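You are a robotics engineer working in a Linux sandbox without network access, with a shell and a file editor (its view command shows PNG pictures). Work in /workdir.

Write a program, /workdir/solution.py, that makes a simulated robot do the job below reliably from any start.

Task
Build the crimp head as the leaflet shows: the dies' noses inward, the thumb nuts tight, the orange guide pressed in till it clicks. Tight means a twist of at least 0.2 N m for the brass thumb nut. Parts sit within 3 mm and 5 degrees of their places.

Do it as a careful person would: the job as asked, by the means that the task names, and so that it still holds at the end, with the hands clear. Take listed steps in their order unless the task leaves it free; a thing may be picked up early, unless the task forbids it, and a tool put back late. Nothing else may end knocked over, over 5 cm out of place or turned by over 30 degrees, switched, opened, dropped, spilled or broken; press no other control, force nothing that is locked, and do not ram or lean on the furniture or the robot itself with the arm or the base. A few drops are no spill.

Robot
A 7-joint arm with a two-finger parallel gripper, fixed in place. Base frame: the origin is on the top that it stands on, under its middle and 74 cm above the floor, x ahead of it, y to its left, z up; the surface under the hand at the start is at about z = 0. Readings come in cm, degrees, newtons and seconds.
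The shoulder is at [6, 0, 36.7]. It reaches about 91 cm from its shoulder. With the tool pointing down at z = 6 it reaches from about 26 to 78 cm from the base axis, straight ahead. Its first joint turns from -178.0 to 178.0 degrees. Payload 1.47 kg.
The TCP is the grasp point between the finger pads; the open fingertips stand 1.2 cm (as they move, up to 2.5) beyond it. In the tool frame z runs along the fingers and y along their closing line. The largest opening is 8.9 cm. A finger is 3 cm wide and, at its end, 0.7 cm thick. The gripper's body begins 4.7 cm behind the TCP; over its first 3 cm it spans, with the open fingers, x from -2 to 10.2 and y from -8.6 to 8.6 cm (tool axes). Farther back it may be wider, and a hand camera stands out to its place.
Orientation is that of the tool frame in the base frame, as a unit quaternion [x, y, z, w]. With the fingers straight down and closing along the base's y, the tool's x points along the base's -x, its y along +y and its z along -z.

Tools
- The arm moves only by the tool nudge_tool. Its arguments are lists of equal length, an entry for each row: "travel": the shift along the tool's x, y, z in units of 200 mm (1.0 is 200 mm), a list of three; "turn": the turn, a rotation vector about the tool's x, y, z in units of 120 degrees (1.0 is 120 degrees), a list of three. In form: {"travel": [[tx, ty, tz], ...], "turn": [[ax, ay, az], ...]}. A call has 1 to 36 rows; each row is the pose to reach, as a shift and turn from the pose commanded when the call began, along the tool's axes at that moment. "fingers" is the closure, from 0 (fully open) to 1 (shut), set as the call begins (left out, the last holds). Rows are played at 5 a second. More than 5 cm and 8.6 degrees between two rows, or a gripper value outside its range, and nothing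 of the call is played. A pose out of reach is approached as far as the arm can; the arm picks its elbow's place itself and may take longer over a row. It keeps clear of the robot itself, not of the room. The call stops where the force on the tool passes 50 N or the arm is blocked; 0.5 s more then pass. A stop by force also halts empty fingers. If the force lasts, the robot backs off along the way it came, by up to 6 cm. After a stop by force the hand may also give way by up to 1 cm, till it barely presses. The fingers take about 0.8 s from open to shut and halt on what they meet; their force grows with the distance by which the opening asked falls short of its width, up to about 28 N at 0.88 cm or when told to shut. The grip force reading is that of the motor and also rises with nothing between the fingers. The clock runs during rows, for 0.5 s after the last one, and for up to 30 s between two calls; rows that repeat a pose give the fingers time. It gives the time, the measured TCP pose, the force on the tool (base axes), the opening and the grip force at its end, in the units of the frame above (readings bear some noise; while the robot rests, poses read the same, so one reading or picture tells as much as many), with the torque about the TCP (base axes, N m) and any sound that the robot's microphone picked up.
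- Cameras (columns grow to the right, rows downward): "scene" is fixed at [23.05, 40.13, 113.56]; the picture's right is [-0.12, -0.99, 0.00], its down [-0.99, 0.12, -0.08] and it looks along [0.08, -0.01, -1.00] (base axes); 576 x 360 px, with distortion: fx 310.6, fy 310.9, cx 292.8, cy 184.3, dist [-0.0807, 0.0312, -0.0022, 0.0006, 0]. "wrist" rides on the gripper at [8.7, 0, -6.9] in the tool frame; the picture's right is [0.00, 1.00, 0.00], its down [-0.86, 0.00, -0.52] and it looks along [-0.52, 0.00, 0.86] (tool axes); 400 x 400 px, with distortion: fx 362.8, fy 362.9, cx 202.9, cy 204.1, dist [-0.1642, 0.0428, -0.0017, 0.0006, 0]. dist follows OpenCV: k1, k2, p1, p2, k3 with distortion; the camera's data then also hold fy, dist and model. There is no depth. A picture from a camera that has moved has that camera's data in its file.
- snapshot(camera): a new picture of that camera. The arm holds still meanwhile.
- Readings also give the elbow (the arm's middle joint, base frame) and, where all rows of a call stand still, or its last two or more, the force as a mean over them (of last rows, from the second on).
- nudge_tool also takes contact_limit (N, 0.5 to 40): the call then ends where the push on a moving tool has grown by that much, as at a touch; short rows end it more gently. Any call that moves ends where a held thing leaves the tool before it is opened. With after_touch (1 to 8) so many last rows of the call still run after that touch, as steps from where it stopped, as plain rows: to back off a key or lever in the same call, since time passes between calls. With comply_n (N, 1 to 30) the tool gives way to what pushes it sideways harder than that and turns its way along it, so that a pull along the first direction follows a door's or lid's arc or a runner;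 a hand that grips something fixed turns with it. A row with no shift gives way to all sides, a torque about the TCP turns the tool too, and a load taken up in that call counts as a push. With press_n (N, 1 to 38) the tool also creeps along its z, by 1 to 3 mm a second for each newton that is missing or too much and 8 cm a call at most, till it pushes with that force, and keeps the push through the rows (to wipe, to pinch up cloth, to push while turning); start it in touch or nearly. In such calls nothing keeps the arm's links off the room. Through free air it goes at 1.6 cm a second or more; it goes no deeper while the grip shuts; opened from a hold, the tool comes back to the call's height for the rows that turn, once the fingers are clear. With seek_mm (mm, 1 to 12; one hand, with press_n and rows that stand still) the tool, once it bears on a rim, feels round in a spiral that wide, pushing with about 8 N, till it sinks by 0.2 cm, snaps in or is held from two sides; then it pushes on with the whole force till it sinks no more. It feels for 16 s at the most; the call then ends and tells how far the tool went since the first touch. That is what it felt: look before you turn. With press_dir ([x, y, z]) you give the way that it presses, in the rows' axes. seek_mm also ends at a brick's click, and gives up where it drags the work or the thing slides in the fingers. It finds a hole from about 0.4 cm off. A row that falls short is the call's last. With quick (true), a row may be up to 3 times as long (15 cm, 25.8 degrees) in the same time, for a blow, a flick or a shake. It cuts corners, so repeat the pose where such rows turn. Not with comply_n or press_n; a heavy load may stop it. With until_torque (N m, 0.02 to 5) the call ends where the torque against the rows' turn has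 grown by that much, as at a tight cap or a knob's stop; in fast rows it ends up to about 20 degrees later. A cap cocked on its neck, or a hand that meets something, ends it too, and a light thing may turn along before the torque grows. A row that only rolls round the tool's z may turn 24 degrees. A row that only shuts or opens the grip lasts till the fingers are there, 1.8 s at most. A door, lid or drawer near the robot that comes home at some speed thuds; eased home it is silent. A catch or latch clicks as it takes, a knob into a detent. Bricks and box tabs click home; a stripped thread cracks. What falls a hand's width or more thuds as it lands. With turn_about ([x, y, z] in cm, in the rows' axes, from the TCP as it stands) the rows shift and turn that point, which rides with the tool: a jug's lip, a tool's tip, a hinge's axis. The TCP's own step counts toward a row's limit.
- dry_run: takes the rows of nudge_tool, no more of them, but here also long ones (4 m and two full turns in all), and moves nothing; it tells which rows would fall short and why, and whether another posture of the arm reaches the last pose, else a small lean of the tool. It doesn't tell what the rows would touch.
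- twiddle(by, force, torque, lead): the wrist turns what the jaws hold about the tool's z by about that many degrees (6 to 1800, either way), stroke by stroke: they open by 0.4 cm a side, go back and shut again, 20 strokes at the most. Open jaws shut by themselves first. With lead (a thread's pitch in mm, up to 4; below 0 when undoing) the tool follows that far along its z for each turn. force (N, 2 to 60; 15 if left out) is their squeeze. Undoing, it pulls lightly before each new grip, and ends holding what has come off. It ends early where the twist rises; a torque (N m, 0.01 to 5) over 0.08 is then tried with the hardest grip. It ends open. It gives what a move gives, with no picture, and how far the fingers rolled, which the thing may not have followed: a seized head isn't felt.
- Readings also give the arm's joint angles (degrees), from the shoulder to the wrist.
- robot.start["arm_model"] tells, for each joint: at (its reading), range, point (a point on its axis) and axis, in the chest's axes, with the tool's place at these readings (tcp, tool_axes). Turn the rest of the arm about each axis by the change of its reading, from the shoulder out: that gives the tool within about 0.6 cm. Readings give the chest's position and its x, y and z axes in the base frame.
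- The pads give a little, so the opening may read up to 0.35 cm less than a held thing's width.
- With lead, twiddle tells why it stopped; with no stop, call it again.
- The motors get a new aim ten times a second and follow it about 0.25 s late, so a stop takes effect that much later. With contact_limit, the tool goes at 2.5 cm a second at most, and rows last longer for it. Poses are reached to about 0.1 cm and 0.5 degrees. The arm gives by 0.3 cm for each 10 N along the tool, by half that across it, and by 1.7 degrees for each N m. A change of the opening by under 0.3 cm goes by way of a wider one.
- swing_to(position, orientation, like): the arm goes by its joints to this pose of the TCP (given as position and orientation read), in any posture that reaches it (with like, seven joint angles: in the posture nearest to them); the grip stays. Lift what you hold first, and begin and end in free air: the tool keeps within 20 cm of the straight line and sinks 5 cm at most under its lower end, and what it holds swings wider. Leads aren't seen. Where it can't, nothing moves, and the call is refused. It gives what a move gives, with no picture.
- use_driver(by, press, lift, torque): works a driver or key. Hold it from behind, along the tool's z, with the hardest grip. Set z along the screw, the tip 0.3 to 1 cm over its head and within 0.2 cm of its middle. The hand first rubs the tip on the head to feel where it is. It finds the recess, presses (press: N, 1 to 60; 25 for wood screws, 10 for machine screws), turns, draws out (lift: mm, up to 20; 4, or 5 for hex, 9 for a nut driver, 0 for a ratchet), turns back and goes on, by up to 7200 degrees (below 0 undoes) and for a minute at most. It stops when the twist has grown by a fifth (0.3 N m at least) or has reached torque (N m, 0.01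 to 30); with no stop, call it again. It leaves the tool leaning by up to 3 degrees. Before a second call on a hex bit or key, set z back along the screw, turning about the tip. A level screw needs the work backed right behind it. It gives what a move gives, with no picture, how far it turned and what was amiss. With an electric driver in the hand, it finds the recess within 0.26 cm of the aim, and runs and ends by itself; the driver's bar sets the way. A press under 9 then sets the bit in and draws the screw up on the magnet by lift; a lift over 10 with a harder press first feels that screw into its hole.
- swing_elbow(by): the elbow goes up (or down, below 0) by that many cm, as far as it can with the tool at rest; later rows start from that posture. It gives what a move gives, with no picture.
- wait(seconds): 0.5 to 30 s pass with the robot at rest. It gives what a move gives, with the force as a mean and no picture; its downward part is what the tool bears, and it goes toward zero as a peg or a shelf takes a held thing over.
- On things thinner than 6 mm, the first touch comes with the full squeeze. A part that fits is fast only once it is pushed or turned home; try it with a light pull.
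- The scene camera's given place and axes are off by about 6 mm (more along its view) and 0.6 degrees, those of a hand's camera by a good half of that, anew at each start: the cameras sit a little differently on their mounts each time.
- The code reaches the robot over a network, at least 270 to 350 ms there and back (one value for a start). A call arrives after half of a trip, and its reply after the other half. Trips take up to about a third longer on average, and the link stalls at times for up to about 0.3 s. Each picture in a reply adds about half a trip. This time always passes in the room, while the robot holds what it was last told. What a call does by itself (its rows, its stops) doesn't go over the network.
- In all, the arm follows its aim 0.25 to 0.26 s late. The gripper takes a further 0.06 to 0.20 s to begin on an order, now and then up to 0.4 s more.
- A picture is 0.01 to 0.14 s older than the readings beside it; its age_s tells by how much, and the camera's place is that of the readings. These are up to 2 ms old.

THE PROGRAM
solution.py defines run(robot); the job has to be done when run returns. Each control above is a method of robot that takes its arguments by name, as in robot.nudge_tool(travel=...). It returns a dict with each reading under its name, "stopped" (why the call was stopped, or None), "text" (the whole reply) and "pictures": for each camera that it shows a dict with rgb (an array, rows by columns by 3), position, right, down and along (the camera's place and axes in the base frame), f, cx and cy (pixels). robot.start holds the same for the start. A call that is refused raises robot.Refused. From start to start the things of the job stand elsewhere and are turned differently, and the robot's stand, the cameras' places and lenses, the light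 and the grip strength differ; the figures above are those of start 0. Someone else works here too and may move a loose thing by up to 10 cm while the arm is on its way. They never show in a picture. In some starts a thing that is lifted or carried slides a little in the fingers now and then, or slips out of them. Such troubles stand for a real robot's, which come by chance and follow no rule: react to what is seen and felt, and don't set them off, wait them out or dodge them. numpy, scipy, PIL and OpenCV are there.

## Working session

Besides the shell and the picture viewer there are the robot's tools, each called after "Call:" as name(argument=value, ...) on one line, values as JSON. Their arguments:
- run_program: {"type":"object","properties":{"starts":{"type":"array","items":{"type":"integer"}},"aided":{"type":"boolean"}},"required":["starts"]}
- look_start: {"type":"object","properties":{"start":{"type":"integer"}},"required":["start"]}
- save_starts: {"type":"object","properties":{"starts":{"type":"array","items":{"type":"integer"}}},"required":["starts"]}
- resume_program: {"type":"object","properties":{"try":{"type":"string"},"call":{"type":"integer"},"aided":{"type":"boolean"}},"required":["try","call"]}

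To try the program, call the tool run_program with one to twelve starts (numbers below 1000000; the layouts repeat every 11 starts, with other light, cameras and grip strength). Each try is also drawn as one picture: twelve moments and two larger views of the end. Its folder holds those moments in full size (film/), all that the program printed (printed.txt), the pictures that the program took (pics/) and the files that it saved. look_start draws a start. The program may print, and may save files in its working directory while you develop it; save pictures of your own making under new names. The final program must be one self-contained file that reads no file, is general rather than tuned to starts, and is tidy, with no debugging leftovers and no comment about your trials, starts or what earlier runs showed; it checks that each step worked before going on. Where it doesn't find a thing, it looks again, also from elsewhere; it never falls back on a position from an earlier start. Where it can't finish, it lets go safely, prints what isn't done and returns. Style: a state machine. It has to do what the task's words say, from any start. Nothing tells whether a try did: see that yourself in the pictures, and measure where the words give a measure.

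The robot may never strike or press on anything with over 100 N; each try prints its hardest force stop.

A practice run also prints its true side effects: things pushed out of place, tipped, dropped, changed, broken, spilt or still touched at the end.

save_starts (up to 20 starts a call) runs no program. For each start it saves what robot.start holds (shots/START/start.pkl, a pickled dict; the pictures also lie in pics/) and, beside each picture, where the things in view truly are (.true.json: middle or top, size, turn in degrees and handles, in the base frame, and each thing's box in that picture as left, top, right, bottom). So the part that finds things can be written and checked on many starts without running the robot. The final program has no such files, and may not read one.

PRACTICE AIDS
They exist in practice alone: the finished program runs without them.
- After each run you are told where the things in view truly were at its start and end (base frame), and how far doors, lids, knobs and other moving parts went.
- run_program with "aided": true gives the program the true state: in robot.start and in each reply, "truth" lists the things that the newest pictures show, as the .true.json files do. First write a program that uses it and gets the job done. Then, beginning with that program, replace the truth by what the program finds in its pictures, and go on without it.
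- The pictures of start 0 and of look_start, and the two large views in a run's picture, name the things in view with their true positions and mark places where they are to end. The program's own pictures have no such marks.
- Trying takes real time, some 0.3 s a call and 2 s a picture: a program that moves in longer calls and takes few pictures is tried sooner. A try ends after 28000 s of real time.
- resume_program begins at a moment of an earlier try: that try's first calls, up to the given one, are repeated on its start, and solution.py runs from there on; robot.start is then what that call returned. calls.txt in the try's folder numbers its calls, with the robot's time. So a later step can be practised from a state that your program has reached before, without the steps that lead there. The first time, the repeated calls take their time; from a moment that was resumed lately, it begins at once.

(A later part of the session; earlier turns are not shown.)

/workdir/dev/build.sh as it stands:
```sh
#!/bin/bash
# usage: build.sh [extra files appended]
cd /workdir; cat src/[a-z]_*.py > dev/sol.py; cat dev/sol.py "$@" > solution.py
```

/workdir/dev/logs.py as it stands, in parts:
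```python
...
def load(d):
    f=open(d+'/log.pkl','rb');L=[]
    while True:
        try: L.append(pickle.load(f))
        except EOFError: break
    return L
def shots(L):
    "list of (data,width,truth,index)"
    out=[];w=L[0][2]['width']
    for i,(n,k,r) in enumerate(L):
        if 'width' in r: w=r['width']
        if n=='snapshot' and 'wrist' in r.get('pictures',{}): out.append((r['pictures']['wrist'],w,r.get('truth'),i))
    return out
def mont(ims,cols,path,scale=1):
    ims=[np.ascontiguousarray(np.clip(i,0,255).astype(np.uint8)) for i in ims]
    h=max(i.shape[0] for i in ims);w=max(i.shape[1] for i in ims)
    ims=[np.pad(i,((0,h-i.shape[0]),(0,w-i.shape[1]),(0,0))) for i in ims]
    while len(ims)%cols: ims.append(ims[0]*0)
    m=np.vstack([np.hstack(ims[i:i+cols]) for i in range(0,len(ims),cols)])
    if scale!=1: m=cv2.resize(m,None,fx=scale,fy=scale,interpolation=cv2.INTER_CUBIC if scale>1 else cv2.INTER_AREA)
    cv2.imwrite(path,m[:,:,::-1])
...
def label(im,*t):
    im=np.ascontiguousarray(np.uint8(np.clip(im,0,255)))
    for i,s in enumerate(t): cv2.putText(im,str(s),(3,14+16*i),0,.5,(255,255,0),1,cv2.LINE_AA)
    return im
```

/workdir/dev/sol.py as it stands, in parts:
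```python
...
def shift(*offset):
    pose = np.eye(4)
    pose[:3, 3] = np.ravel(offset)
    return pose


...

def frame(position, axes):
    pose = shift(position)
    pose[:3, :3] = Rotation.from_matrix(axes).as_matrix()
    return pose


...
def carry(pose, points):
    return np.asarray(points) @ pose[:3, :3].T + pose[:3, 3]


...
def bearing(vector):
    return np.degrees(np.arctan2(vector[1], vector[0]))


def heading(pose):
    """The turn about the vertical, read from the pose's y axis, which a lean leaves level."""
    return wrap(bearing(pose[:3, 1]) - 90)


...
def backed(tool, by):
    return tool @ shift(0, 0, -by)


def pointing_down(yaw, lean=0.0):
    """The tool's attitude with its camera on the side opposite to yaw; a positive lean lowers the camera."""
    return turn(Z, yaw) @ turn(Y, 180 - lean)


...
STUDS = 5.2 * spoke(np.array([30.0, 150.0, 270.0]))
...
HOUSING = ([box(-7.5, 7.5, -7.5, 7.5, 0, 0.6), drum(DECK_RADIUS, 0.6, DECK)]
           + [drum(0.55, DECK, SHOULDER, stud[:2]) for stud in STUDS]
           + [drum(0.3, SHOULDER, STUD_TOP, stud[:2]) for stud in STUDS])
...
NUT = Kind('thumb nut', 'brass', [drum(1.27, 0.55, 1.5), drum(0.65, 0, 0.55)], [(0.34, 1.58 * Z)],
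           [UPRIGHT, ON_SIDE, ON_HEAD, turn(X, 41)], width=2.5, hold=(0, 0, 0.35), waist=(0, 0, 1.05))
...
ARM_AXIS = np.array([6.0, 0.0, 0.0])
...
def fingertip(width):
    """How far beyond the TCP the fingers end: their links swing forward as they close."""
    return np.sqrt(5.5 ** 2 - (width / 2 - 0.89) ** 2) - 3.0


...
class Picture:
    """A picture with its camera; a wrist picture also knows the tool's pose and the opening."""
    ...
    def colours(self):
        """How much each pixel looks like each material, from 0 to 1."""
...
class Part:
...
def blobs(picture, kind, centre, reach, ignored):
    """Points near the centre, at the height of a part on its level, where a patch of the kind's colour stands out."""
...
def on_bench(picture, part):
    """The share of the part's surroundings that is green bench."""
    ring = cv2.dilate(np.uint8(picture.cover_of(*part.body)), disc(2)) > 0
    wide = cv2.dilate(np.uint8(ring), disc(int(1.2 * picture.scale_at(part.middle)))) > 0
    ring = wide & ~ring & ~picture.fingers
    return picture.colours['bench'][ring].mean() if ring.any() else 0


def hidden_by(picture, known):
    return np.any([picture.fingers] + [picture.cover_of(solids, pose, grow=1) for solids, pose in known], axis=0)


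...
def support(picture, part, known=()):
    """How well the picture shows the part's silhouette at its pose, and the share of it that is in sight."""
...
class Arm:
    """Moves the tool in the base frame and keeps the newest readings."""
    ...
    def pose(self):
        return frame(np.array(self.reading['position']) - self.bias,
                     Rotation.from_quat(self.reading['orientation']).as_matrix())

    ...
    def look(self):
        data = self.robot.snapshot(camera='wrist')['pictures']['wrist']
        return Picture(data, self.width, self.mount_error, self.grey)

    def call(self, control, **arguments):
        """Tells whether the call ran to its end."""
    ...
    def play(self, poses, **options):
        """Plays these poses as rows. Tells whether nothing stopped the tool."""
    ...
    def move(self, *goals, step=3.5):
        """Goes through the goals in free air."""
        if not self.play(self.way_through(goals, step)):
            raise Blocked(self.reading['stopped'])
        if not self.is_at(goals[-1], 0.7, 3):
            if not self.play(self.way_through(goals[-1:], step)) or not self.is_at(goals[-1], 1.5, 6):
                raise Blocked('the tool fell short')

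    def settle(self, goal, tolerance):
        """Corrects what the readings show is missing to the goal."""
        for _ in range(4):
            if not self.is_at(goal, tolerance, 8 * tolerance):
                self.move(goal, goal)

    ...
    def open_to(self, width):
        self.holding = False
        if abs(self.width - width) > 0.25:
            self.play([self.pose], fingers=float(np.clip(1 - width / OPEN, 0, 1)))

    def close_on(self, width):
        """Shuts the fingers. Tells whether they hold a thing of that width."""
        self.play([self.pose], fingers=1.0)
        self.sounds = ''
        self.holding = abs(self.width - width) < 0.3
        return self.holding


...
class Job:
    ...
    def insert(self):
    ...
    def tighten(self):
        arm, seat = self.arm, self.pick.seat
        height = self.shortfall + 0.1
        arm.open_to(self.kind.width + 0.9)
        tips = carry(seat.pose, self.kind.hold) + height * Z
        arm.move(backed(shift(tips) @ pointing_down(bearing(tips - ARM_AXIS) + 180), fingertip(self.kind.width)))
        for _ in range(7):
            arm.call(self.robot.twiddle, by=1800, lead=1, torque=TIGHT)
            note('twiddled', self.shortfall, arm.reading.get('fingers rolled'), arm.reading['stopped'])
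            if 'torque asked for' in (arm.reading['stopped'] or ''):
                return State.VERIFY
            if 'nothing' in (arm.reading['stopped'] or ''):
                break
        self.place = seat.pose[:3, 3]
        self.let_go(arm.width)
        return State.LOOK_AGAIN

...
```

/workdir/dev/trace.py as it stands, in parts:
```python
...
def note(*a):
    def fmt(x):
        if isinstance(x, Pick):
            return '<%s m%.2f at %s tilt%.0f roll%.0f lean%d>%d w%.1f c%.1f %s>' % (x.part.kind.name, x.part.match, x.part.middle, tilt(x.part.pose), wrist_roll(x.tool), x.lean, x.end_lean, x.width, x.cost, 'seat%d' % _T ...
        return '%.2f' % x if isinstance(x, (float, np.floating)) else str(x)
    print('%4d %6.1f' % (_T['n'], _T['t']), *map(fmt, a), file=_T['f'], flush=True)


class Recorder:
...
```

Call:
run_program(starts=[22,11], aided=true)

```text
start 22: the program ran to its end; ended at 1268 s after 392 calls; force stops 0; side effects: none; picture: runs/012_start22/film.png
truly, at the start (base frame, cm): brass nest bush middle [9.3, 46.9, 1.2], turned -53.0 degrees; crimp die middle [59.1, 43.0, 1.7], turned -167.0 degrees; crimp die middle [31.7, 42.3, 1.7], turned 179.0 degrees; crimp die middle [66.9, 39.5, 1.7], turned -27.0 degrees; crimp die middle [44.0, 41.6, 1.7], turned 104.0 degrees; crimp die middle [37.4, 39.6, 1.7], turned -161.0 degrees; crimp die middle [23.4, 16.9, 1.7], turned 21.0 degrees; blue head cover middle [10.1, 30.3, 1.1], turned 174.0 degrees; brass thumb nut middle [63.6, 19.7, 0.8], turned -109.0 degrees; brass thumb nut middle [22.1, 22.6, 0.8], turned -112.0 degrees; brass thumb nut middle [19.5, 42.7, 0.8], turned 85.0 degrees; orange sleeve guide middle [20.7, 34.2, 1.2], turned -44.0 degrees
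truly, at the end (base frame, cm): blue head cover middle [35.0, 25.0, 6.8], turned -180.0 degrees; brass thumb nut middle [35.0, 19.8, 7.1], turned -35.0 degrees; brass thumb nut middle [39.5, 27.6, 7.1], turned -66.0 degrees; brass thumb nut middle [30.5, 27.6, 7.1], turned 118.0 degrees; orange sleeve guide middle [35.0, 25.0, 8.1], turned -60.0 degrees
The crimp head is built.
calls 392 time 1268.2

start 11: the program ran to its end; ended at 1345 s after 403 calls; force stops 0; side effects: none; picture: runs/012_start11/film.png
truly, at the start (base frame, cm): brass nest bush middle [9.2, 46.9, 1.2], turned -53.0 degrees; crimp die middle [59.1, 43.0, 1.7], turned -167.0 degrees; crimp die middle [31.7, 42.3, 1.7], turned 179.0 degrees; crimp die middle [66.9, 39.5, 1.7], turned -27.0 degrees; crimp die middle [44.0, 41.6, 1.7], turned 104.0 degrees; crimp die middle [37.4, 39.6, 1.7], turned -161.0 degrees; crimp die middle [23.4, 16.9, 1.7], turned 21.0 degrees; blue head cover middle [10.1, 30.3, 1.1], turned 174.0 degrees; brass thumb nut middle [63.6, 19.7, 0.8], turned -109.0 degrees; brass thumb nut middle [22.1, 22.6, 0.8], turned -112.0 degrees; brass thumb nut middle [19.5, 42.7, 0.8], turned 86.0 degrees; orange sleeve guide middle [20.7, 34.2, 1.2], turned -44.0 degrees
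truly, at the end (base frame, cm): blue head cover middle [35.0, 25.0, 6.8], turned -180.0 degrees; brass thumb nut middle [35.0, 19.8, 7.1], turned -89.0 degrees; brass thumb nut middle [39.5, 27.6, 7.1], turned -69.0 degrees; brass thumb nut middle [30.5, 27.6, 7.1], turned 121.0 degrees; orange sleeve guide middle [21.1, 32.8, 1.1], turned -23.0 degrees
Not done: 1 x guide
calls 403 time 1345.3
```

```bash
cd /workdir; cut -c1-200 runs/012_start22/notes.txt | grep -v STATE
```

```text
   3    4.4 housing 0.83 [34.5 25.4  0. ]
   3    4.4 sides [array([0.  , 0.  , 0.19, 0.  ], dtype=float32), array([0., 0., 0., 0.], dtype=float32)]
  11   18.2 CAL [35.06 25.03  0.01] 0.96 [-0.09 -0.02  0.03]
  26   36.9   seen (9.1s) cover[10.1 30.5] t0 m0.86; die[67.  39.6] t0 m0.84; die[44.1 41.6] t0 m0.82; bush[ 9.3 47.1] t0 m0.81; guide[20.7 34.3] t0 m0.81; thumb nut[19.5 42.8] t0 m0.80; thumb nut[22.
  26   36.9 pick <bush m0.81 at [ 9.28 47.11  1.14] tilt0 roll0 lean0>0 w2.0 c1.3 seat0>
  30   54.0   seen (0.7s) bush[ 9.3 46.9] t0 m0.91; gone []
  30   54.0 pick <bush m0.91 at [ 9.31 46.92  1.14] tilt0 roll-0 lean0>0 w2.0 c1.3 seat0>
  37   65.0 grip 0.91 [-0.03  0.   -0.03] 1.94
  39   70.4 slid 0.84 0.87 [ 0.03  0.   -0.01] 0.69
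  44   78.7 over 1.34 [ 0.06 -0.04 -1.34]
  45   82.0 pressed 0.40 [-0.01  0.02 -0.4 ] 0.12
  46   85.5 pressed more -0.04 [-0.02  0.01  0.04]
  50   91.2 sits bush 0.70 0.01
  50   91.2 pick <die m0.75 at [23.26 17.02  1.71] tilt0 roll23 lean0>0 w1.2 c0.0 seat2>
  55  100.0   seen (0.8s) die[23.4 16.9] t0 m0.75; gone []
  55  100.0 pick <die m0.75 at [23.36 16.88  1.71] tilt0 roll22 lean0>0 w1.2 c0.1 seat2>
  61  109.7 grip 0.65 [0.05 0.04 0.04] 1.22
  63  113.5 slid 0.61 0.67 [-0.05 -0.    0.08] 1.94
  68  121.5 over 1.39 [-0.    0.04 -1.39]
  69  124.8 pressed -0.02 [0.   0.01 0.03] 0.24
  73  130.0 sits die 0.53 0.05
  73  130.0 pick <die m0.75 at [37.41 39.67  1.71] tilt0 roll33 lean0>0 w1.2 c0.1 seat5>
  78  138.8   seen (0.7s) die[37.6 39.6] t0 m0.76; gone []
  78  138.8 pick <die m0.76 at [37.56 39.64  1.71] tilt0 roll34 lean0>0 w1.2 c0.1 seat5>
  82  145.7 grip 0.69 [-0.03  0.03  0.03] 1.20
  84  149.6 slid 0.66 0.69 [ 0.04  0.   -0.01] 0.65
  86  154.1 over 1.39 [-0.02 -0.01 -1.39]
  87  157.4 pressed -0.02 [0.03 0.04 0.02] 0.26
  91  161.9 sits die 0.78 -0.08
  91  161.9 pick <die m0.74 at [59.2  43.06  1.71] tilt0 roll23 lean0>0 w1.2 c0.6 seat4>
  96  171.2   seen (1.0s) die[59.2 43. ] t0 m0.75; gone []
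  96  171.2 pick <die m0.75 at [59.24 43.04  1.71] tilt0 roll26 lean0>0 w1.2 c0.7 seat4>
 102  181.0 grip 0.67 [0.04 0.03 0.03] 1.21
 104  186.3 slid 0.68 0.68 [-0.    0.    0.02] 0.14
 109  194.9 over 1.43 [-0.05 -0.02 -1.42]
 110  198.2 pressed 0.21 [ 0.03  0.06 -0.2 ] 0.30
 111  201.6 pressed more -0.03 [0.09 0.01 0.03]
 115  207.2 sits die 0.58 -0.10
 115  207.2 pick <die m0.63 at [49.26 24.29  1.71] tilt0 roll-59 lean0>0 w1.2 c0.6 seat1>
 120  216.5   seen (0.6s) gone []
 120  216.5 pick None
 133  240.5   seen (4.5s) gone []
 133  240.5 pick <die m0.74 at [31.75 42.43  1.71] tilt0 roll61 lean0>0 w1.2 c0.7 seat1>
 138  252.9   seen (0.8s) die[31.8 42.4] t0 m0.76; gone []
 138  252.9 pick <die m0.76 at [31.85 42.37  1.71] tilt0 roll61 lean0>0 w1.2 c0.7 seat1>
 143  261.4 grip 0.71 [ 0.01  0.03 -0.04] 1.22
 145  268.3 slid 0.64 0.69 [-0.08 -0.    0.11] 0.31
 150  276.9 over 1.27 [ 0.04 -0.09 -1.27]
 151  280.2 pressed -0.01 [-0.01 -0.01  0.01] 0.28
 155  286.1 sits die 0.66 -0.15
 155  286.1 pick <die m0.82 at [44.09 41.63  1.71] tilt0 roll-56 lean0>0 w1.2 c0.9 seat3>
 156  288.9     posture nudge_tool [-9.8, -12.1, 45.8, 134.1, 10.5, 54.5, -150.4]
 160  295.4   seen (0.7s) die[44.1 41.6] t0 m0.84; gone []
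 160  295.4 pick <die m0.84 at [44.06 41.6   1.71] tilt0 roll-56 lean0>0 w1.2 c0.9 seat3>
 165  303.8 grip 0.68 [-0.01  0.01  0.05] 1.17
 167  307.7 slid 0.61 0.67 [ 0.09  0.   -0.02] 2.60
 172  315.8 over 1.36 [-0.11 -0.02 -1.36]
 173  319.1 pressed 0.01 [-0.02  0.   -0.01] 0.21
 177  324.6 sits die 0.50 -0.02
 177  324.6 pick <die m0.84 at [67.   39.64  1.71] tilt0 roll59 lean-10>-10 w1.2 c3.1 bench>
 182  336.6   seen (1.0s) die[67.  39.6] t0 m0.75; gone []
 182  336.6 pick <die m0.75 at [66.96 39.58  1.71] tilt0 roll59 lean-10>-10 w1.2 c3.1 bench>
 188  346.6 grip 0.60 [-0.01 -0.01  0.04] 1.18
 188  346.6 park [57.2  15.05  3.62]
 190  351.7 slid 0.68 0.73 [ 0.06 -0.   -0.03] 0.52
 192  357.3     nudge_tool [57.18, 14.96, 3.63] 1.18 [-0.4, -0.9, 0.4] stopped in row 7: touch
 192  357.3 down -0.03
 194  360.4 pick <die m1.00 at [57.07 14.93  1.71] tilt0 roll-0 lean0>0 w1.2 c0.1 seat6>
 199  367.7   seen (0.9s) die[57.1 15. ] t0 m0.82; gone []
 199  367.7 pick <die m0.82 at [57.09 14.99  1.71] tilt0 roll-1 lean0>0 w1.2 c0.1 seat6>
 203  374.8 grip 0.62 [-0.04 -0.   -0.01] 1.21
 205  379.3 slid 0.61 0.68 [ 0.3 -0.  -0.2] 1.42
 210  387.6 over 1.47 [-0.01  0.06 -1.47]
 211  390.9 pressed -0.00 [-0.01 -0.03  0.  ] 0.36
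 215  395.8 sits die 0.55 0.01
 215  395.8 pick <cover m0.86 at [10.07 30.48  1.1 ] tilt0 roll0 lean0>0 w2.8 c0.0 seat7>
 220  405.8   seen (0.4s) cover[10.2 30.4] t0 m0.80; gone []
 220  405.8 pick <cover m0.80 at [10.17 30.37  1.1 ] tilt0 roll0 lean0>0 w2.8 c0.0 seat7>
 227  416.2 grip 0.63 [-0.09  0.01 -0.03] 2.80
 229  420.8 slid 0.52 0.66 [ 0.03  0.   -0.06] 0.26
 234  428.3 over 1.81 [ 0.07 -0.08 -1.81]
 235  431.5 pressed -0.04 [0.07 0.02 0.04] 0.23
 239  436.3 sits cover 0.60 -0.06
 239  436.3 pick <thumb nut m0.80 at [22.09 22.85  0.76] tilt0 roll0 lean0>0 w2.5 c0.0 seat8>
 244  444.8   seen (0.8s) thumb nut[22.2 22.7] t0 m0.80; gone []
 244  444.8 pick <thumb nut m0.80 at [22.17 22.66  0.76] tilt0 roll0 lean0>0 w2.5 c0.0 seat8>
 248  451.8 grip 0.66 [0.   0.01 0.05] 2.46
 250  456.0 slid 0.59 0.74 [-0.09 -0.    0.11] 2.35
 255  463.1 over 1.19 [-0.04 -0.   -1.19]
 256  466.5 pressed 0.61 [-0.03  0.03 -0.61] 0.39
 257  469.7 turned 0.56 [ 0.04  0.02 -0.56]
 258  471.4 pulled 0.56 [3.2, 3.2, -3.6] [2.04, 2.34, -3.35]
 261  540.2 twiddled 0.46 1100.00 None
 262  600.1 twiddled 0.19 900.00 None
 263  677.8 twiddled 0.08 415.00 None
 264  691.8     twiddle [39.52, 27.58, 9.29] 3.84 [0.1, -0.1, 0.0] stopped: the twist at the wrist rose to the torque asked for
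 264  691.8 twiddled 0.06 29.00 the twist at the wrist rose to the torque asked for
 267  694.9 sits thumb nut 0.70 0.02
 267  694.9 pick <thumb nut m0.75 at [63.63 19.69  0.76] tilt0 roll-60 lean0>0 w2.5 c0.4 seat10>
 272  705.4   seen (0.5s) gone []
 272  705.4 pick None
 285  729.1   seen (7.2s) thumb nut[63.6 19.7] t0 m0.78; gone []
 285  729.1 pick <thumb nut m0.78 at [63.61 19.69  0.76] tilt0 roll-60 lean0>0 w2.5 c0.4 seat10>
 290  746.8   seen (0.1s) gone []
 290  746.8 pick None
 303  770.4   seen (5.9s) thumb nut[56.3 15.5] t0 m0.85; gone []
 303  770.4 pick <thumb nut m0.85 at [56.3  15.46  0.76] tilt0 roll0 lean0>0 w2.5 c0.0 seat10>
 308  786.0   seen (0.9s) thumb nut[56.4 15.4] t0 m0.85; gone []
 308  786.0 pick <thumb nut m0.85 at [56.38 15.43  0.76] tilt0 roll0 lean0>0 w2.5 c0.0 seat10>
 313  794.3 grip 0.64 [0.03 0.01 0.03] 2.59
 315  799.3 slid 0.61 0.69 [-0.1   0.    0.12] 2.90
 320  806.4 over 1.18 [ 0.11  0.01 -1.18]
 321  809.7 pressed 0.52 [-0.04  0.05 -0.52] 0.26
 322  813.0 turned 0.40 [-0.01  0.08 -0.4 ]
 323  814.8 pulled 0.41 [3.3, 3.1, -8.6] [2.77, 3.69, -8.71]
 326  882.3 twiddled 0.41 1060.00 None
 327  942.7     posture twiddle [82.4, 14.7, -42.6, 151.8, 32.5, 20.2, 176.5]
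 327  942.7 twiddled 0.20 940.00 None
 328 1008.7 twiddled 0.03 298.00 None
 329 1020.7     twiddle [35.13, 19.8, 9.22] 3.79 [0.2, 0.1, -0.3] stopped: the twist at the wrist rose to the torque asked for
 329 1020.7 twiddled 0.01 1.00 the twist at the wrist rose to the torque asked for
 332 1023.6 sits thumb nut 0.70 0.01
 332 1023.6 pick <thumb nut m0.80 at [19.48 42.85  0.76] tilt0 roll0 lean0>0 w2.5 c0.7 seat9>
 337 1033.5   seen (0.9s) thumb nut[19.5 42.7] t0 m0.77; gone []
 337 1033.5 pick <thumb nut m0.77 at [19.53 42.7   0.76] tilt0 roll0 lean0>0 w2.5 c0.7 seat9>
 342 1042.1 grip 0.63 [0.03 0.01 0.04] 2.48
 344 1046.3 slid 0.62 0.72 [-0.07  0.    0.09] 2.33
 349 1053.7 over 1.22 [-0.    0.03 -1.22]
 350 1057.0 pressed 0.54 [-0.08 -0.01 -0.54] 0.14
 351 1060.5 turned 0.48 [ 0.05 -0.   -0.48]
 352 1062.2 pulled 0.48 [1.5, 5.5, -6.7] [1.43, 5.74, -7.11]
 355 1131.0     posture twiddle [97.8, 17.7, -43.5, 148.3, 33.4, 21.7, 176.4]
 355 1131.0 twiddled 0.29 1100.00 None
 356 1191.0     posture twiddle [95.7, 18.5, -41.7, 147.5, 34.1, 22.5, 176.3]
 356 1191.0 twiddled -0.06 900.00 None
 357 1211.6     twiddle [30.6, 27.6, 9.08] 3.82 [0.1, -0.7, 0.0] stopped: the twist at the wrist rose to the torque asked for
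 357 1211.6 twiddled -0.14 1.00 the twist at the wrist rose to the torque asked for
 360 1214.9 sits thumb nut 0.64 0.03
 360 1214.9 pick <guide m0.81 at [20.66 34.34  1.2 ] tilt0 roll15 lean0>0 w2.2 c0.0 seat11>
 365 1224.6   seen (0.7s) guide[20.7 34.2] t0 m0.92; gone []
 365 1224.6 pick <guide m0.92 at [20.73 34.23  1.2 ] tilt0 roll15 lean0>0 w2.2 c0.0 seat11>
 370 1233.3 grip 0.64 [-0.    0.01 -0.01] 2.20
 372 1237.1 slid 0.67 0.68 [-0.    0.    0.03] 0.81
 377 1244.4 over 1.19 [ 0.02  0.03 -1.19]
 378 1247.7     nudge_tool [34.97, 25.02, 10.65] 2.20 [-0.9, 0.4, 4.6] heard: snap
 378 1247.7 pressed 0.01 [ 0.01  0.01 -0.01] 0.13
 382 1252.6 sits guide 0.46 -0.02
 392 1268.2 sits cover 0.54 -0.14
 392 1268.2 sits thumb nut 0.78 -0.06
 392 1268.2 sits thumb nut 0.53 -0.02
 392 1268.2 sits thumb nut 0.66 0.04
 392 1268.2 sits guide 0.60 -0.10
```

```bash
cd /workdir && cut -c1-220 runs/012_start11/notes.txt | grep -v -E 'STATE (CHOOSE|APPROACH|GRASP|BRING|INSERT|VERIFY)'
```

```text
   0    0.0 STATE FIND_HOUSING
   3    5.0 housing 0.84 [34.7 24.4  0. ]
   3    5.0 STATE CALIBRATE
   3    5.0 sides [array([0., 0., 0., 0.], dtype=float32), array([0., 0., 0., 0.], dtype=float32)]
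  11   17.7 CAL [34.96 24.99 -0.02] 0.95 [ 0.08 -0.02  0.08]
  12   19.6 STATE SURVEY
  26   34.1   seen (9.0s) cover[10.  30.3] t0 m0.88; die[44.  41.6] t0 m0.85; bush[ 9.2 46.9] t0 m0.85; die[66.9 39.6] t0 m0.83; die[59.1 43. ] t0 m0.82; guide[20.6 34.2] t0 m0.81; thumb nut[22.  22.7] t0 m0.81; die[23.2
  26   34.1 pick <bush m0.85 at [ 9.17 46.9   1.11] tilt0 roll0 lean0>0 w2.0 c1.3 seat0>
  30   51.1   seen (0.6s) bush[ 9.2 46.9] t0 m0.92; gone []
  30   51.1 pick <bush m0.92 at [ 9.19 46.86  1.11] tilt0 roll0 lean0>0 w2.0 c1.3 seat0>
  34   57.7 grip 0.92 [-0.11  0.02  0.04] 1.94
  36   62.9 slid 0.81 0.81 [ 0.09  0.   -0.06] 0.92
  40   69.0 over 1.37 [ 0.    0.02 -1.37]
  41   72.2 pressed -0.06 [-0.03 -0.02  0.06] 0.23
  45   76.9 sits bush 0.78 0.00
  45   76.9 pick <die m0.79 at [23.24 16.8   1.68] tilt0 roll22 lean0>0 w1.2 c0.0 seat2>
  50   84.4   seen (1.2s) die[23.3 16.8] t0 m0.70; gone []
  50   84.4 pick <die m0.70 at [23.26 16.8   1.68] tilt0 roll23 lean0>0 w1.2 c0.1 seat2>
  55   92.6 grip 0.69 [-0.07  0.01  0.09] 1.20
  57   96.4 slid 0.58 0.64 [-0.1   0.    0.04] 1.33
  62  103.7 over 1.33 [ 0.01 -0.11 -1.33]
  63  106.9 pressed -0.06 [ 0.   -0.03  0.06] 0.26
  67  111.3 sits die 0.49 0.04
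  67  111.3 pick <die m0.77 at [37.38 39.57  1.68] tilt0 roll33 lean0>0 w1.2 c0.1 seat5>
  72  119.3   seen (0.8s) die[37.4 39.6] t0 m0.75; gone []
  72  119.3 pick <die m0.75 at [37.41 39.61  1.68] tilt0 roll33 lean0>0 w1.2 c0.1 seat5>
  80  130.7 grip 0.67 [-0.05  0.03  0.09] 1.20
  82  134.2 slid 0.63 0.64 [-0.05  0.    0.01] 0.54
  84  138.3 over 1.37 [ 0.02  0.   -1.37]
  85  141.5 pressed -0.05 [ 0.1  -0.    0.05] 0.35
  89  145.7 sits die 0.76 -0.12
  89  145.7 pick <die m0.78 at [31.69 42.32  1.68] tilt0 roll60 lean0>0 w1.2 c0.5 seat4>
  94  154.3   seen (0.8s) die[31.7 42.3] t0 m0.77; gone []
  94  154.3 pick <die m0.77 at [31.72 42.31  1.68] tilt0 roll60 lean0>0 w1.2 c0.5 seat4>
  98  161.1 grip 0.65 [0.02 0.02 0.14] 1.20
 100  164.8 slid 0.67 0.69 [-0.04  0.    0.05] 0.15
 105  173.1 over 1.44 [ 0.01 -0.04 -1.44]
 106  176.2 pressed -0.04 [ 0.05 -0.01  0.04] 0.31
 110  180.8 sits die 0.65 -0.10
 110  180.8 pick <die m0.85 at [44.   41.56  1.68] tilt0 roll-55 lean0>0 w1.2 c0.7 seat1>
 115  189.7   seen (0.9s) die[44.  41.5] t0 m0.81; gone []
 115  189.7 pick <die m0.81 at [43.96 41.55  1.68] tilt0 roll-56 lean0>0 w1.2 c0.7 seat1>
 120  197.7 grip 0.69 [0.01 0.02 0.12] 1.20
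 122  202.2 slid 0.63 0.66 [-0.04 -0.    0.03] 0.80
 127  210.5 over 1.38 [ 0.01 -0.08 -1.38]
 128  213.7 pressed -0.07 [-0.07  0.01  0.07] 0.50
 132  218.1 sits die 0.53 -0.01
 132  218.1 pick <die m0.82 at [59.1  42.99  1.68] tilt0 roll26 lean0>0 w1.2 c0.9 seat6>
 137  226.6   seen (1.0s) die[59.1 43. ] t0 m0.74; gone []
 137  226.6 pick <die m0.74 at [59.14 42.99  1.68] tilt0 roll26 lean0>0 w1.2 c0.9 seat6>
 141  233.7 grip 0.65 [-0.04  0.03  0.03] 1.19
 143  238.6 slid 0.65 0.67 [ 0.07 -0.   -0.03] 0.70
 148  246.2 over 1.38 [-0.01 -0.04 -1.38]
 149  249.4 pressed -0.04 [0.06 0.03 0.04] 0.26
 153  254.0 sits die 0.37 -0.08
 153  254.0 pick <die m0.83 at [66.88 39.58  1.68] tilt0 roll59 lean-10>-10 w1.2 c3.2 bench>
 158  264.1   seen (1.0s) die[66.8 39.5] t0 m0.70; gone []
 158  264.1 pick <die m0.70 at [66.83 39.54  1.68] tilt0 roll59 lean-10>-10 w1.2 c3.3 bench>
 162  271.4 grip 0.68 [-0.08  0.    0.01] 1.21
 162  271.4 STATE SET_DOWN
 162  271.4 park [57.27 15.08  3.57]
 164  276.1 slid 0.62 0.64 [ 0.03 -0.   -0.06] 0.97
 166  281.1     nudge_tool [57.43, 15.11, 3.6] 1.21 [0.7, -0.6, -0.5] stopped in row 6: touch
 166  281.1 down -0.05
 168  284.1 pick <die m1.00 at [57.08 15.05  1.68] tilt0 roll0 lean0>0 w1.2 c0.1 seat3>
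 173  291.1   seen (0.9s) die[57.  15.1] t0 m0.77; gone []
 173  291.1 pick <die m0.77 at [56.99 15.05  1.68] tilt0 roll-0 lean0>0 w1.2 c0.1 seat3>
 178  299.2 grip 0.67 [-0.05  0.02  0.04] 1.21
 180  303.8 slid 0.74 0.73 [ 0.08  0.   -0.05] 0.73
 185  311.2 over 1.44 [-0.02  0.01 -1.44]
 186  314.4 pressed -0.06 [0.   0.03 0.06] 0.35
 190  319.1 sits die 0.59 0.02
 190  319.1 pick <cover m0.88 at [10.04 30.29  1.07] tilt0 roll0 lean0>0 w2.8 c0.0 seat7>
 195  327.9   seen (0.4s) cover[10.  30.3] t0 m0.82; gone []
 195  327.9 pick <cover m0.82 at [10.04 30.31  1.07] tilt0 roll0 lean0>0 w2.8 c0.0 seat7>
 201  336.4 grip 0.68 [-0.01  0.02  0.03] 2.82
 203  340.8 slid 0.59 0.63 [ 0.01  0.   -0.03] 0.06
 208  347.6 over 1.78 [ 0.05  0.03 -1.78]
 209  350.8 pressed 0.23 [ 0.04  0.04 -0.23] 0.29
 210  354.0 pressed more 0.22 [ 0.05  0.05 -0.22]
 214  358.6 sits cover 0.63 -0.02
 214  358.6 pick <thumb nut m0.81 at [22.02 22.66  0.73] tilt0 roll0 lean0>0 w2.5 c0.0 seat8>
 219  366.9   seen (0.8s) thumb nut[22.  22.6] t0 m0.80; gone []
 219  366.9 pick <thumb nut m0.80 at [22.04 22.61  0.73] tilt0 roll0 lean0>0 w2.5 c0.0 seat8>
 224  374.6 grip 0.69 [-0.05  0.02  0.1 ] 2.47
 226  378.4 slid 0.60 0.71 [-0.14  0.    0.14] 1.80
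 231  385.1 over 1.17 [-0.05 -0.02 -1.17]
 232  388.3 pressed 0.56 [-0.02  0.   -0.56] 0.51
 232  388.3 STATE START_THREAD
 233  391.4 turned 0.50 [ 0.02 -0.   -0.5 ]
 234  393.1 pulled 0.50 [3.1, 2.8, -4.3] [3.56, 2.86, -3.73]
 234  393.1 STATE TIGHTEN
 237  461.2 twiddled 0.30 1100.00 None
 238  521.4 twiddled -0.01 900.00 None
 239  547.1     twiddle [39.48, 27.57, 9.3] 3.76 [-0.1, 0.9, -0.6] stopped: it turns too hard, or the strokes slip, at about 0.29 N m
 239  547.1 twiddled 0.01 69.00 it turns too hard, or the strokes slip, at about 0.29 N m
 240  612.6     posture twiddle [89.1, 30.9, -46.6, 133.2, 45.5, 33.1, 175.4]
 240  612.6 twiddled -0.01 650.00 None
 241  691.1     twiddle [39.5, 27.56, 9.04] 3.82 [0.6, -0.1, 0.0] stopped: the twist at the wrist rose to the torque asked for
 241  691.1 twiddled -0.25 507.00 the twist at the wrist rose to the torque asked for
 244  693.9 sits thumb nut 0.60 0.01
 244  693.9 pick <thumb nut m0.77 at [63.59 19.63  0.73] tilt0 roll-60 lean0>0 w2.5 c0.4 seat10>
 249  703.5   seen (0.9s) thumb nut[63.5 19.6] t0 m0.75; gone []
 249  703.5 pick <thumb nut m0.75 at [63.52 19.63  0.73] tilt0 roll-60 lean0>0 w2.5 c0.4 seat10>
 256  713.9 grip 0.69 [-0.01  0.03  0.05] 2.52
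 258  718.7 slid 0.61 0.71 [-0.12  0.    0.14] 1.70
 263  725.1 over 1.13 [ 0.04 -0.08 -1.13]
 264  728.3 pressed 0.50 [-0.    0.02 -0.5 ] 0.52
 264  728.3 STATE START_THREAD
 265  731.5 turned 0.39 [ 0.05  0.02 -0.39]
 266  733.1 pulled 0.39 [2.2, 2.4, -5.7] [1.83, 3.61, -5.67]
 266  733.1 STATE TIGHTEN
 269  802.1     posture twiddle [85.1, 14.9, -45.2, 151.5, 32.3, 21.2, 176.2]
 269  802.1 twiddled 0.33 1100.00 None
 270  870.0     twiddle [35.02, 19.8, 9.35] 3.79 [-0.4, 0.2, -0.4] stopped: the twist at the wrist rose to the torque asked for
 270  870.0 twiddled 0.10 866.00 the twist at the wrist rose to the torque asked for
 271  871.4     posture nudge_tool [83.4, 4.1, -48.0, 153.3, 8.9, 24.2, 161.4]
 272  872.8     posture nudge_tool [83.4, 4.1, -47.9, 153.3, 9.0, 24.2, 161.4]
 273  872.8 sits thumb nut 0.67 -0.00
 273  872.8 pick <thumb nut m0.77 at [19.38 42.7   0.73] tilt0 roll0 lean0>0 w2.5 c0.6 seat9>
 278  883.0   seen (1.0s) thumb nut[19.4 42.7] t0 m0.77; gone []
 278  883.0 pick <thumb nut m0.77 at [19.43 42.66  0.73] tilt0 roll0 lean0>0 w2.5 c0.6 seat9>
 283  890.9 grip 0.65 [0.06 0.03 0.05] 2.47
 285  894.5 slid 0.18 0.70 [ 0.18 -0.    0.09] 1.74
 285  894.5 STATE SET_DOWN
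 285  894.5 park [20.87 26.82  2.98]
 287  898.2 slid 0.66 0.67 [0.   0.   0.01] 0.09
 289  903.7     nudge_tool [20.99, 26.86, 2.84] 2.47 [0.2, -0.8, 1.5] stopped in row 8: touch
 289  903.7 down -0.22
 291  906.5 pick <thumb nut m1.00 at [21.05 27.04  0.73] tilt0 roll-0 lean0>0 w2.5 c0.0 seat9>
 296  913.5   seen (1.1s) thumb nut[21.1 27.2] t0 m0.80; gone []
 296  913.5 pick <thumb nut m0.80 at [21.13 27.2   0.73] tilt0 roll0 lean0>0 w2.5 c0.0 seat9>
 300  920.7 grip 0.65 [-0.01  0.03  0.12] 2.50
 302  924.6 slid 0.57 0.68 [-0.12  0.    0.12] 1.86
 307  931.3 over 1.09 [ 0.05 -0.06 -1.09]
 308  934.5 pressed 0.55 [ 0.02  0.03 -0.55] 0.19
 308  934.5 STATE START_THREAD
 309  937.7 turned 0.48 [ 0.03  0.01 -0.48]
 310  939.3 pulled 0.48 [1.5, 3.0, -4.1] [1.28, 2.79, -3.18]
 310  939.3 STATE TIGHTEN
 313 1007.2     posture twiddle [98.1, 18.2, -44.0, 147.8, 33.8, 23.0, 176.4]
 313 1007.2 twiddled 0.16 1100.00 None
 314 1067.4 twiddled -0.17 900.00 None
 315 1142.5     twiddle [30.5, 27.6, 8.94] 3.80 [0.9, -0.3, 0.2] stopped: the twist at the wrist rose to the torque asked for
 315 1142.5 twiddled -0.38 366.00 the twist at the wrist rose to the torque asked for
 318 1145.5 sits thumb nut 0.62 0.04
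 318 1145.5 pick <guide m0.81 at [20.6  34.18  1.16] tilt0 roll15 lean0>0 w2.2 c0.0 seat11>
 323 1153.1   seen (0.9s) guide[20.6 34.2] t0 m0.89; gone []
 323 1153.1 pick <guide m0.89 at [20.57 34.17  1.16] tilt0 roll15 lean0>0 w2.2 c0.0 seat11>
 328 1161.4 grip 0.62 [-0.01  0.01 -0.  ] 2.22
 329 1164.2     nudge_tool [26.96, 30.75, 12.07] 0.02 [-0.5, 0.2, 0.7] stopped in row 8: the held thing left the tool
 329 1164.2 TROUBLE Dropped()
 329 1164.2 STATE RECOVER
 330 1166.2 STATE LOOK_AGAIN
 343 1187.6   seen (1.7s) guide[23.5 33.1] t90 m0.82; gone []
 343 1187.6 pick <guide m0.82 at [23.54 33.1   1.08] tilt90 roll80 lean0>0 w2.2 c8.4 bench>
 348 1198.0   seen (0.7s) guide[23.5 33.1] t90 m0.79; gone []
 348 1198.0 pick <guide m0.79 at [23.55 33.08  1.08] tilt90 roll80 lean0>0 w2.2 c8.5 bench>
 352 1204.7 grip 0.67 [-0.06  0.03  0.01] 2.16
 352 1204.7 STATE SET_DOWN
 352 1204.7 park [21.19 33.48  2.78]
 354 1209.0 slid 0.52 0.57 [ 0.3   0.   -0.19] 1.60
 356 1214.0     nudge_tool [21.31, 33.46, 2.78] 2.16 [-0.5, -0.2, 1.3] stopped in row 6: touch
 356 1214.0 down -0.08
 358 1217.0 STATE LOOK_AGAIN
 371 1237.6   seen (2.0s) guide[21. 33.] t90 m0.83; gone []
 371 1237.6 pick <guide m0.83 at [21.   32.98  1.08] tilt90 roll-0 lean20>-69 w2.2 c4.2 bench>
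 376 1249.3   seen (0.8s) guide[21. 33.] t90 m0.83; gone []
 376 1249.3 pick <guide m0.83 at [20.99 33.05  1.08] tilt90 roll-1 lean20>-69 w2.2 c4.2 bench>
 382 1258.9 grip 0.51 [-0.15  0.02  0.13] 2.17
 382 1258.9 STATE SET_DOWN
 382 1258.9 park [15.58 39.11  2.3 ]
 383 1262.1 TROUBLE Blocked('no way by the joints')
 383 1262.1 STATE RECOVER
 384 1264.3 STATE SET_DOWN
 384 1264.3 park [15.58 39.11  2.3 ]
 384 1264.3 TROUBLE Blocked('no way by the joints')
 384 1264.3 STATE RECOVER
 385 1267.2 STATE SET_DOWN
 385 1267.2 park [15.58 39.11  2.3 ]
 385 1267.2 TROUBLE Blocked('no way by the joints')
 385 1267.2 STATE RECOVER
 386 1270.2 STATE SET_DOWN
 386 1270.2 park [15.58 39.11  2.3 ]
 386 1270.2 TROUBLE Blocked('no way by the joints')
 386 1270.2 STATE RECOVER
 387 1273.3 STATE SET_DOWN
 387 1273.3 park [15.58 39.11  2.3 ]
 387 1273.3 TROUBLE Blocked('no way by the joints')
 387 1273.3 STATE RECOVER
 388 1276.2 STATE SET_DOWN
 388 1276.2 park [15.58 39.11  2.3 ]
 388 1276.2 TROUBLE Blocked('no way by the joints')
 388 1276.2 STATE RECOVER
 389 1279.5 STATE SET_DOWN
 389 1279.5 park [15.58 39.11  2.3 ]
 389 1279.5 TROUBLE Blocked('no way by the joints')
 389 1279.5 STATE RECOVER
 390 1282.7 STATE SET_DOWN
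 390 1282.7 park [15.58 39.11  2.3 ]
 390 1282.7 TROUBLE Blocked('no way by the joints')
 390 1282.7 STATE RECOVER
 391 1286.1 STATE SET_DOWN
 391 1286.1 park [15.58 39.11  2.3 ]
 391 1286.1 TROUBLE Blocked('no way by the joints')
 391 1286.1 STATE RECOVER
 392 1289.2 STATE SET_DOWN
 392 1289.2 park [15.58 39.11  2.3 ]
 392 1289.2 TROUBLE Blocked('no way by the joints')
 392 1289.2 STATE RECOVER
 393 1292.2 STATE SET_DOWN
 393 1292.2 park [15.58 39.11  2.3 ]
 393 1292.2 TROUBLE Blocked('no way by the joints')
 393 1292.2 STATE RECOVER
 394 1295.3 STATE GIVE_UP
```

```bash
cd /workdir && cat > dev/t3.py <<'E'
import sys;sys.path.insert(0,'dev')
from logs import *
for d in sys.argv[1:]:
    L=load('runs/'+d);print(d)
    for i,(n,k,r) in enumerate(L):
        if n=='twiddle' or (i+1<len(L) and L[i+1][0]=='twiddle'):
            t=[(x['centre'],x['yaw'],x['tilt']) for x in r.get('truth',[]) if 'nut' in x['name'] and np.linalg.norm(np.subtract(x['centre'],r['position']))<4]
            print(i,n,r['time'],r['position'],r['width'],r.get('fingers rolled'),r.get('strokes'),r['stopped'],t)
E
python3 dev/t3.py 012_start22 012_start11; python3 - <<'E'
import sys;sys.path.insert(0,'/workdir/dev')
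from logs import *
L=load('/workdir/runs/012_start22');S={i:d for d,w,t,i in shots(L)}
L2=load('/workdir/runs/012_start11');S2={i:d for d,w,t,i in shots(L2)}
mont([label(S[i]['rgb'],i) for i in (120,272,290,205)]+[label(S2[i]['rgb'],i) for i in (153,285,376,382)],4,'/workdir/view/a.png')
print([ (i,r['finger_force']) for i,(n,k,r) in enumerate(L) if k.get('fingers')==1.0][:3],[ (i,r['finger_force']) for i,(n,k,r) in enumerate(L2) if k.get('fingers')==1.0][:3])
E
```

```text
012_start22
260 nudge_tool 476.7 [39.4, 27.53, 10.04] 3.41 None None None [([39.5, 27.6, 7.7], 144.0, 0)]
261 twiddle 540.2 [39.57, 27.58, 9.69] 3.79 1100.0 7 None [([39.5, 27.6, 7.3], 124.0, 0)]
262 twiddle 600.1 [39.52, 27.58, 9.42] 3.79 900.0 6 None [([39.5, 27.6, 7.1], -56.0, 0)]
263 twiddle 677.8 [39.51, 27.59, 9.31] 3.79 415.0 8 None [([39.5, 27.6, 7.1], -66.0, 0)]
264 twiddle 691.8 [39.52, 27.58, 9.29] 3.84 29.0 2 the twist at the wrist rose to the torque asked for [([39.5, 27.6, 7.1], -66.0, 0)]
325 nudge_tool 820.2 [34.9, 19.74, 9.91] 3.4 None None None [([35.0, 19.8, 7.7], 174.0, 0)]
326 twiddle 882.3 [35.07, 19.86, 9.62] 3.77 1060.0 7 None [([35.0, 19.8, 7.4], -170.0, 0)]
327 twiddle 942.7 [35.04, 19.76, 9.41] 3.77 940.0 6 None [([35.0, 19.8, 7.1], -28.0, 0)]
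328 twiddle 1008.7 [35.08, 19.8, 9.24] 3.77 298.0 7 None [([35.0, 19.8, 7.1], -35.0, 0)]
329 twiddle 1020.7 [35.13, 19.8, 9.22] 3.79 1.0 2 the twist at the wrist rose to the torque asked for [([35.0, 19.8, 7.1], -35.0, 0)]
354 nudge_tool 1067.4 [30.45, 27.55, 9.88] 3.41 None None None [([30.5, 27.6, 7.7], -34.0, 0)]
355 twiddle 1131.0 [30.47, 27.58, 9.51] 3.82 1100.0 7 None [([30.5, 27.6, 7.3], -50.0, 0)]
356 twiddle 1191.0 [30.53, 27.59, 9.16] 3.82 900.0 6 None [([30.5, 27.6, 7.1], 131.0, 0)]
357 twiddle 1211.6 [30.6, 27.6, 9.08] 3.82 1.0 2 the twist at the wrist rose to the torque asked for [([30.5, 27.6, 7.1], 118.0, 0)]
012_start11
236 nudge_tool 398.1 [39.52, 27.51, 9.92] 3.4 None None None [([39.5, 27.6, 7.7], 144.0, 0)]
237 twiddle 461.2 [39.47, 27.57, 9.59] 3.8 1100.0 7 None [([39.5, 27.6, 7.3], 124.0, 0)]
238 twiddle 521.4 [39.51, 27.58, 9.28] 3.8 900.0 6 None [([39.5, 27.6, 7.1], -55.0, 0)]
239 twiddle 547.1 [39.48, 27.57, 9.3] 3.76 69.0 3 it turns too hard, or the strokes slip, at about 0.29 N m [([39.5, 27.6, 7.1], -55.0, 0)]
240 twiddle 612.6 [39.47, 27.56, 9.28] 3.91 650.0 8 None [([39.5, 27.6, 7.1], -66.0, 0)]
241 twiddle 691.1 [39.5, 27.56, 9.04] 3.82 507.0 9 the twist at the wrist rose to the torque asked for [([39.5, 27.6, 7.1], -69.0, 0)]
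268 nudge_tool 738.4 [34.97, 19.65, 9.85] 3.39 None None None [([35.0, 19.8, 7.7], 114.0, 0)]
269 twiddle 802.1 [34.96, 19.77, 9.58] 3.79 1100.0 7 None [([35.0, 19.8, 7.3], 90.0, 0)]
270 twiddle 870.0 [35.02, 19.8, 9.35] 3.79 866.0 7 the twist at the wrist rose to the torque asked for [([35.0, 19.8, 7.1], -89.0, 0)]
312 nudge_tool 944.1 [30.49, 27.54, 9.84] 3.4 None None None [([30.5, 27.6, 7.7], -29.0, 0)]
313 twiddle 1007.2 [30.42, 27.58, 9.48] 3.8 1100.0 7 None [([30.5, 27.6, 7.3], -48.0, 0)]
314 twiddle 1067.4 [30.47, 27.55, 9.14] 3.8 900.0 6 None [([30.5, 27.6, 7.1], 132.0, 0)]
315 twiddle 1142.5 [30.5, 27.6, 8.94] 3.8 366.0 8 the twist at the wrist rose to the torque asked for [([30.5, 27.6, 7.1], 121.0, 0)]
[(36, 28.0), (60, 27.7), (81, 27.6)] [(33, 27.9), (54, 28.0), (79, 28.0)]
```

View /workdir/view/a.png

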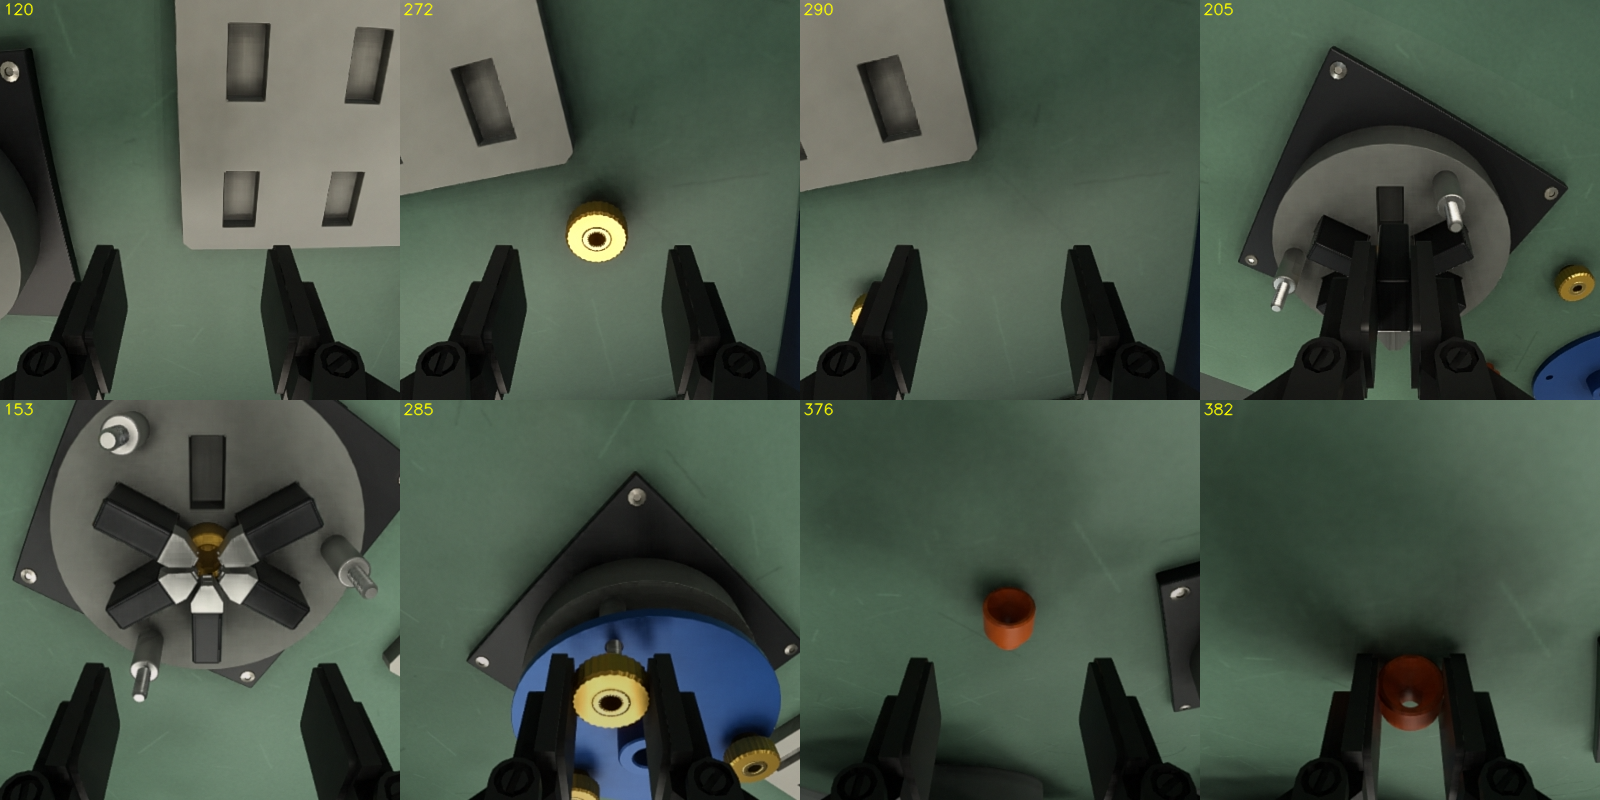

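```bash
cd /workdir && cat >> dev/logs.py <<'E'
def pics(run):
    from sol import Picture
    L=load('/workdir/runs/'+run);h,e,b,g=pickle.load(open('/workdir/runs/%s/cal.pkl'%run,'rb'))
    return L,h,{i:Picture(d,w,e,g) for d,w,t,i in shots(L)}
E
cat > dev/t4.py <<'E'
import sys;sys.path.insert(0,'dev')
from logs import *
from sol import *
np.set_printoptions(precision=2,suppress=True)
L,h,S=pics('012_start22');p=S[272];c=np.array([63.6,19.7,0]);known=[(HOUSING,h)]
print(blobs(p,NUT,c,5,hidden_by(p,known)))
q=Part(NUT,shift(c));print(support(p,q,known),on_bench(p,q))
mont([p.rgb]+[np.dstack([255*p.colours[k]]*3) for k in('brass','orange','bench')],4,'view/a.png')
print(p.rgb[222,185:200],p.rgb[250,190:200],p.grey)
E
python3 dev/t4.py
cat > dev/ex6.py <<'E'


def run(robot):
    first=pickle.load(open('/workdir/runs/012_start22/log.pkl','rb'))[2]
    robot=Recorder(robot);robot.start=dict(robot.start)
    for k in ('arm_model','chest position'): robot.start.setdefault(k,first[k])
    arm=Arm(robot)
    h,arm.mount_error,arm.bias,arm.grey=pickle.load(open('/workdir/runs/012_start22/cal.pkl','rb'))
    def say(*a):
        r=arm.reading
        t=[(x['centre'][2],x['yaw']) for x in r['truth'] if 'nut' in x['name'] and np.linalg.norm(np.subtract(x['centre'],r['position']))<4]
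        note(*a,'z',arm.pose[2,3],'head',heading(arm.pose),'w',arm.width,'F',r['wrist_force'],'T',r['torque'][2],t)
    arm.look()
    arm.call(robot.twiddle,by=780,lead=1,torque=.35);say('tw')
    s=carry(h,STUDS[0]+(6.3+.4)*Z)
    def at(roll): return backed(shift(s)@pointing_down(bearing(s-ARM_AXIS)+180-roll),fingertip(2.5))
    arm.move(at(-90));arm.settle(at(-90),.03);arm.close_on(2.5);say('grip')
    for roll in list(range(-80,-19,10))+list(range(-16,80,4)):
        arm.play([at(roll)]*1 if roll>-19 else [at(roll-5),at(roll)]);say('turn',roll)
    for T in (.2,.25,.3,.35,.3):
        arm.open_to(3.4);arm.move(at(0));arm.settle(at(0),.03)
        arm.call(robot.twiddle,by=90,torque=T,force=28);say('tw',T,arm.reading.get('fingers rolled'),arm.reading.get('strokes'))
E
dev/build.sh dev/trace.py dev/ex6.py
```

```text
[array([63.71, 19.62,  0.75])]
(np.float32(0.9343771), np.float32(1.0)) 0.38996282
[[254. 254. 158.]
 [255. 255. 161.]
 [255. 255. 160.]
 [254. 255. 159.]
 [255. 255. 160.]
 [254. 254. 160.]
 [255. 255. 162.]
 [254. 254. 162.]
 [254. 254. 161.]
 [255. 255. 163.]
 [255. 255. 162.]
 [255. 254. 160.]
 [254. 254. 161.]
 [255. 255. 163.]
 [254. 255. 163.]] [[224. 206. 127.]
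 [214. 196. 120.]
 [142. 126.  55.]
 [136. 121.  55.]
 [164. 148.  85.]
 [189. 171. 111.]
 [129. 111.  52.]
 [129. 111.  50.]
 [195. 178. 114.]
 [161. 146.  80.]] [np.float32(-0.0015207082), np.float32(-0.09612298)]
```

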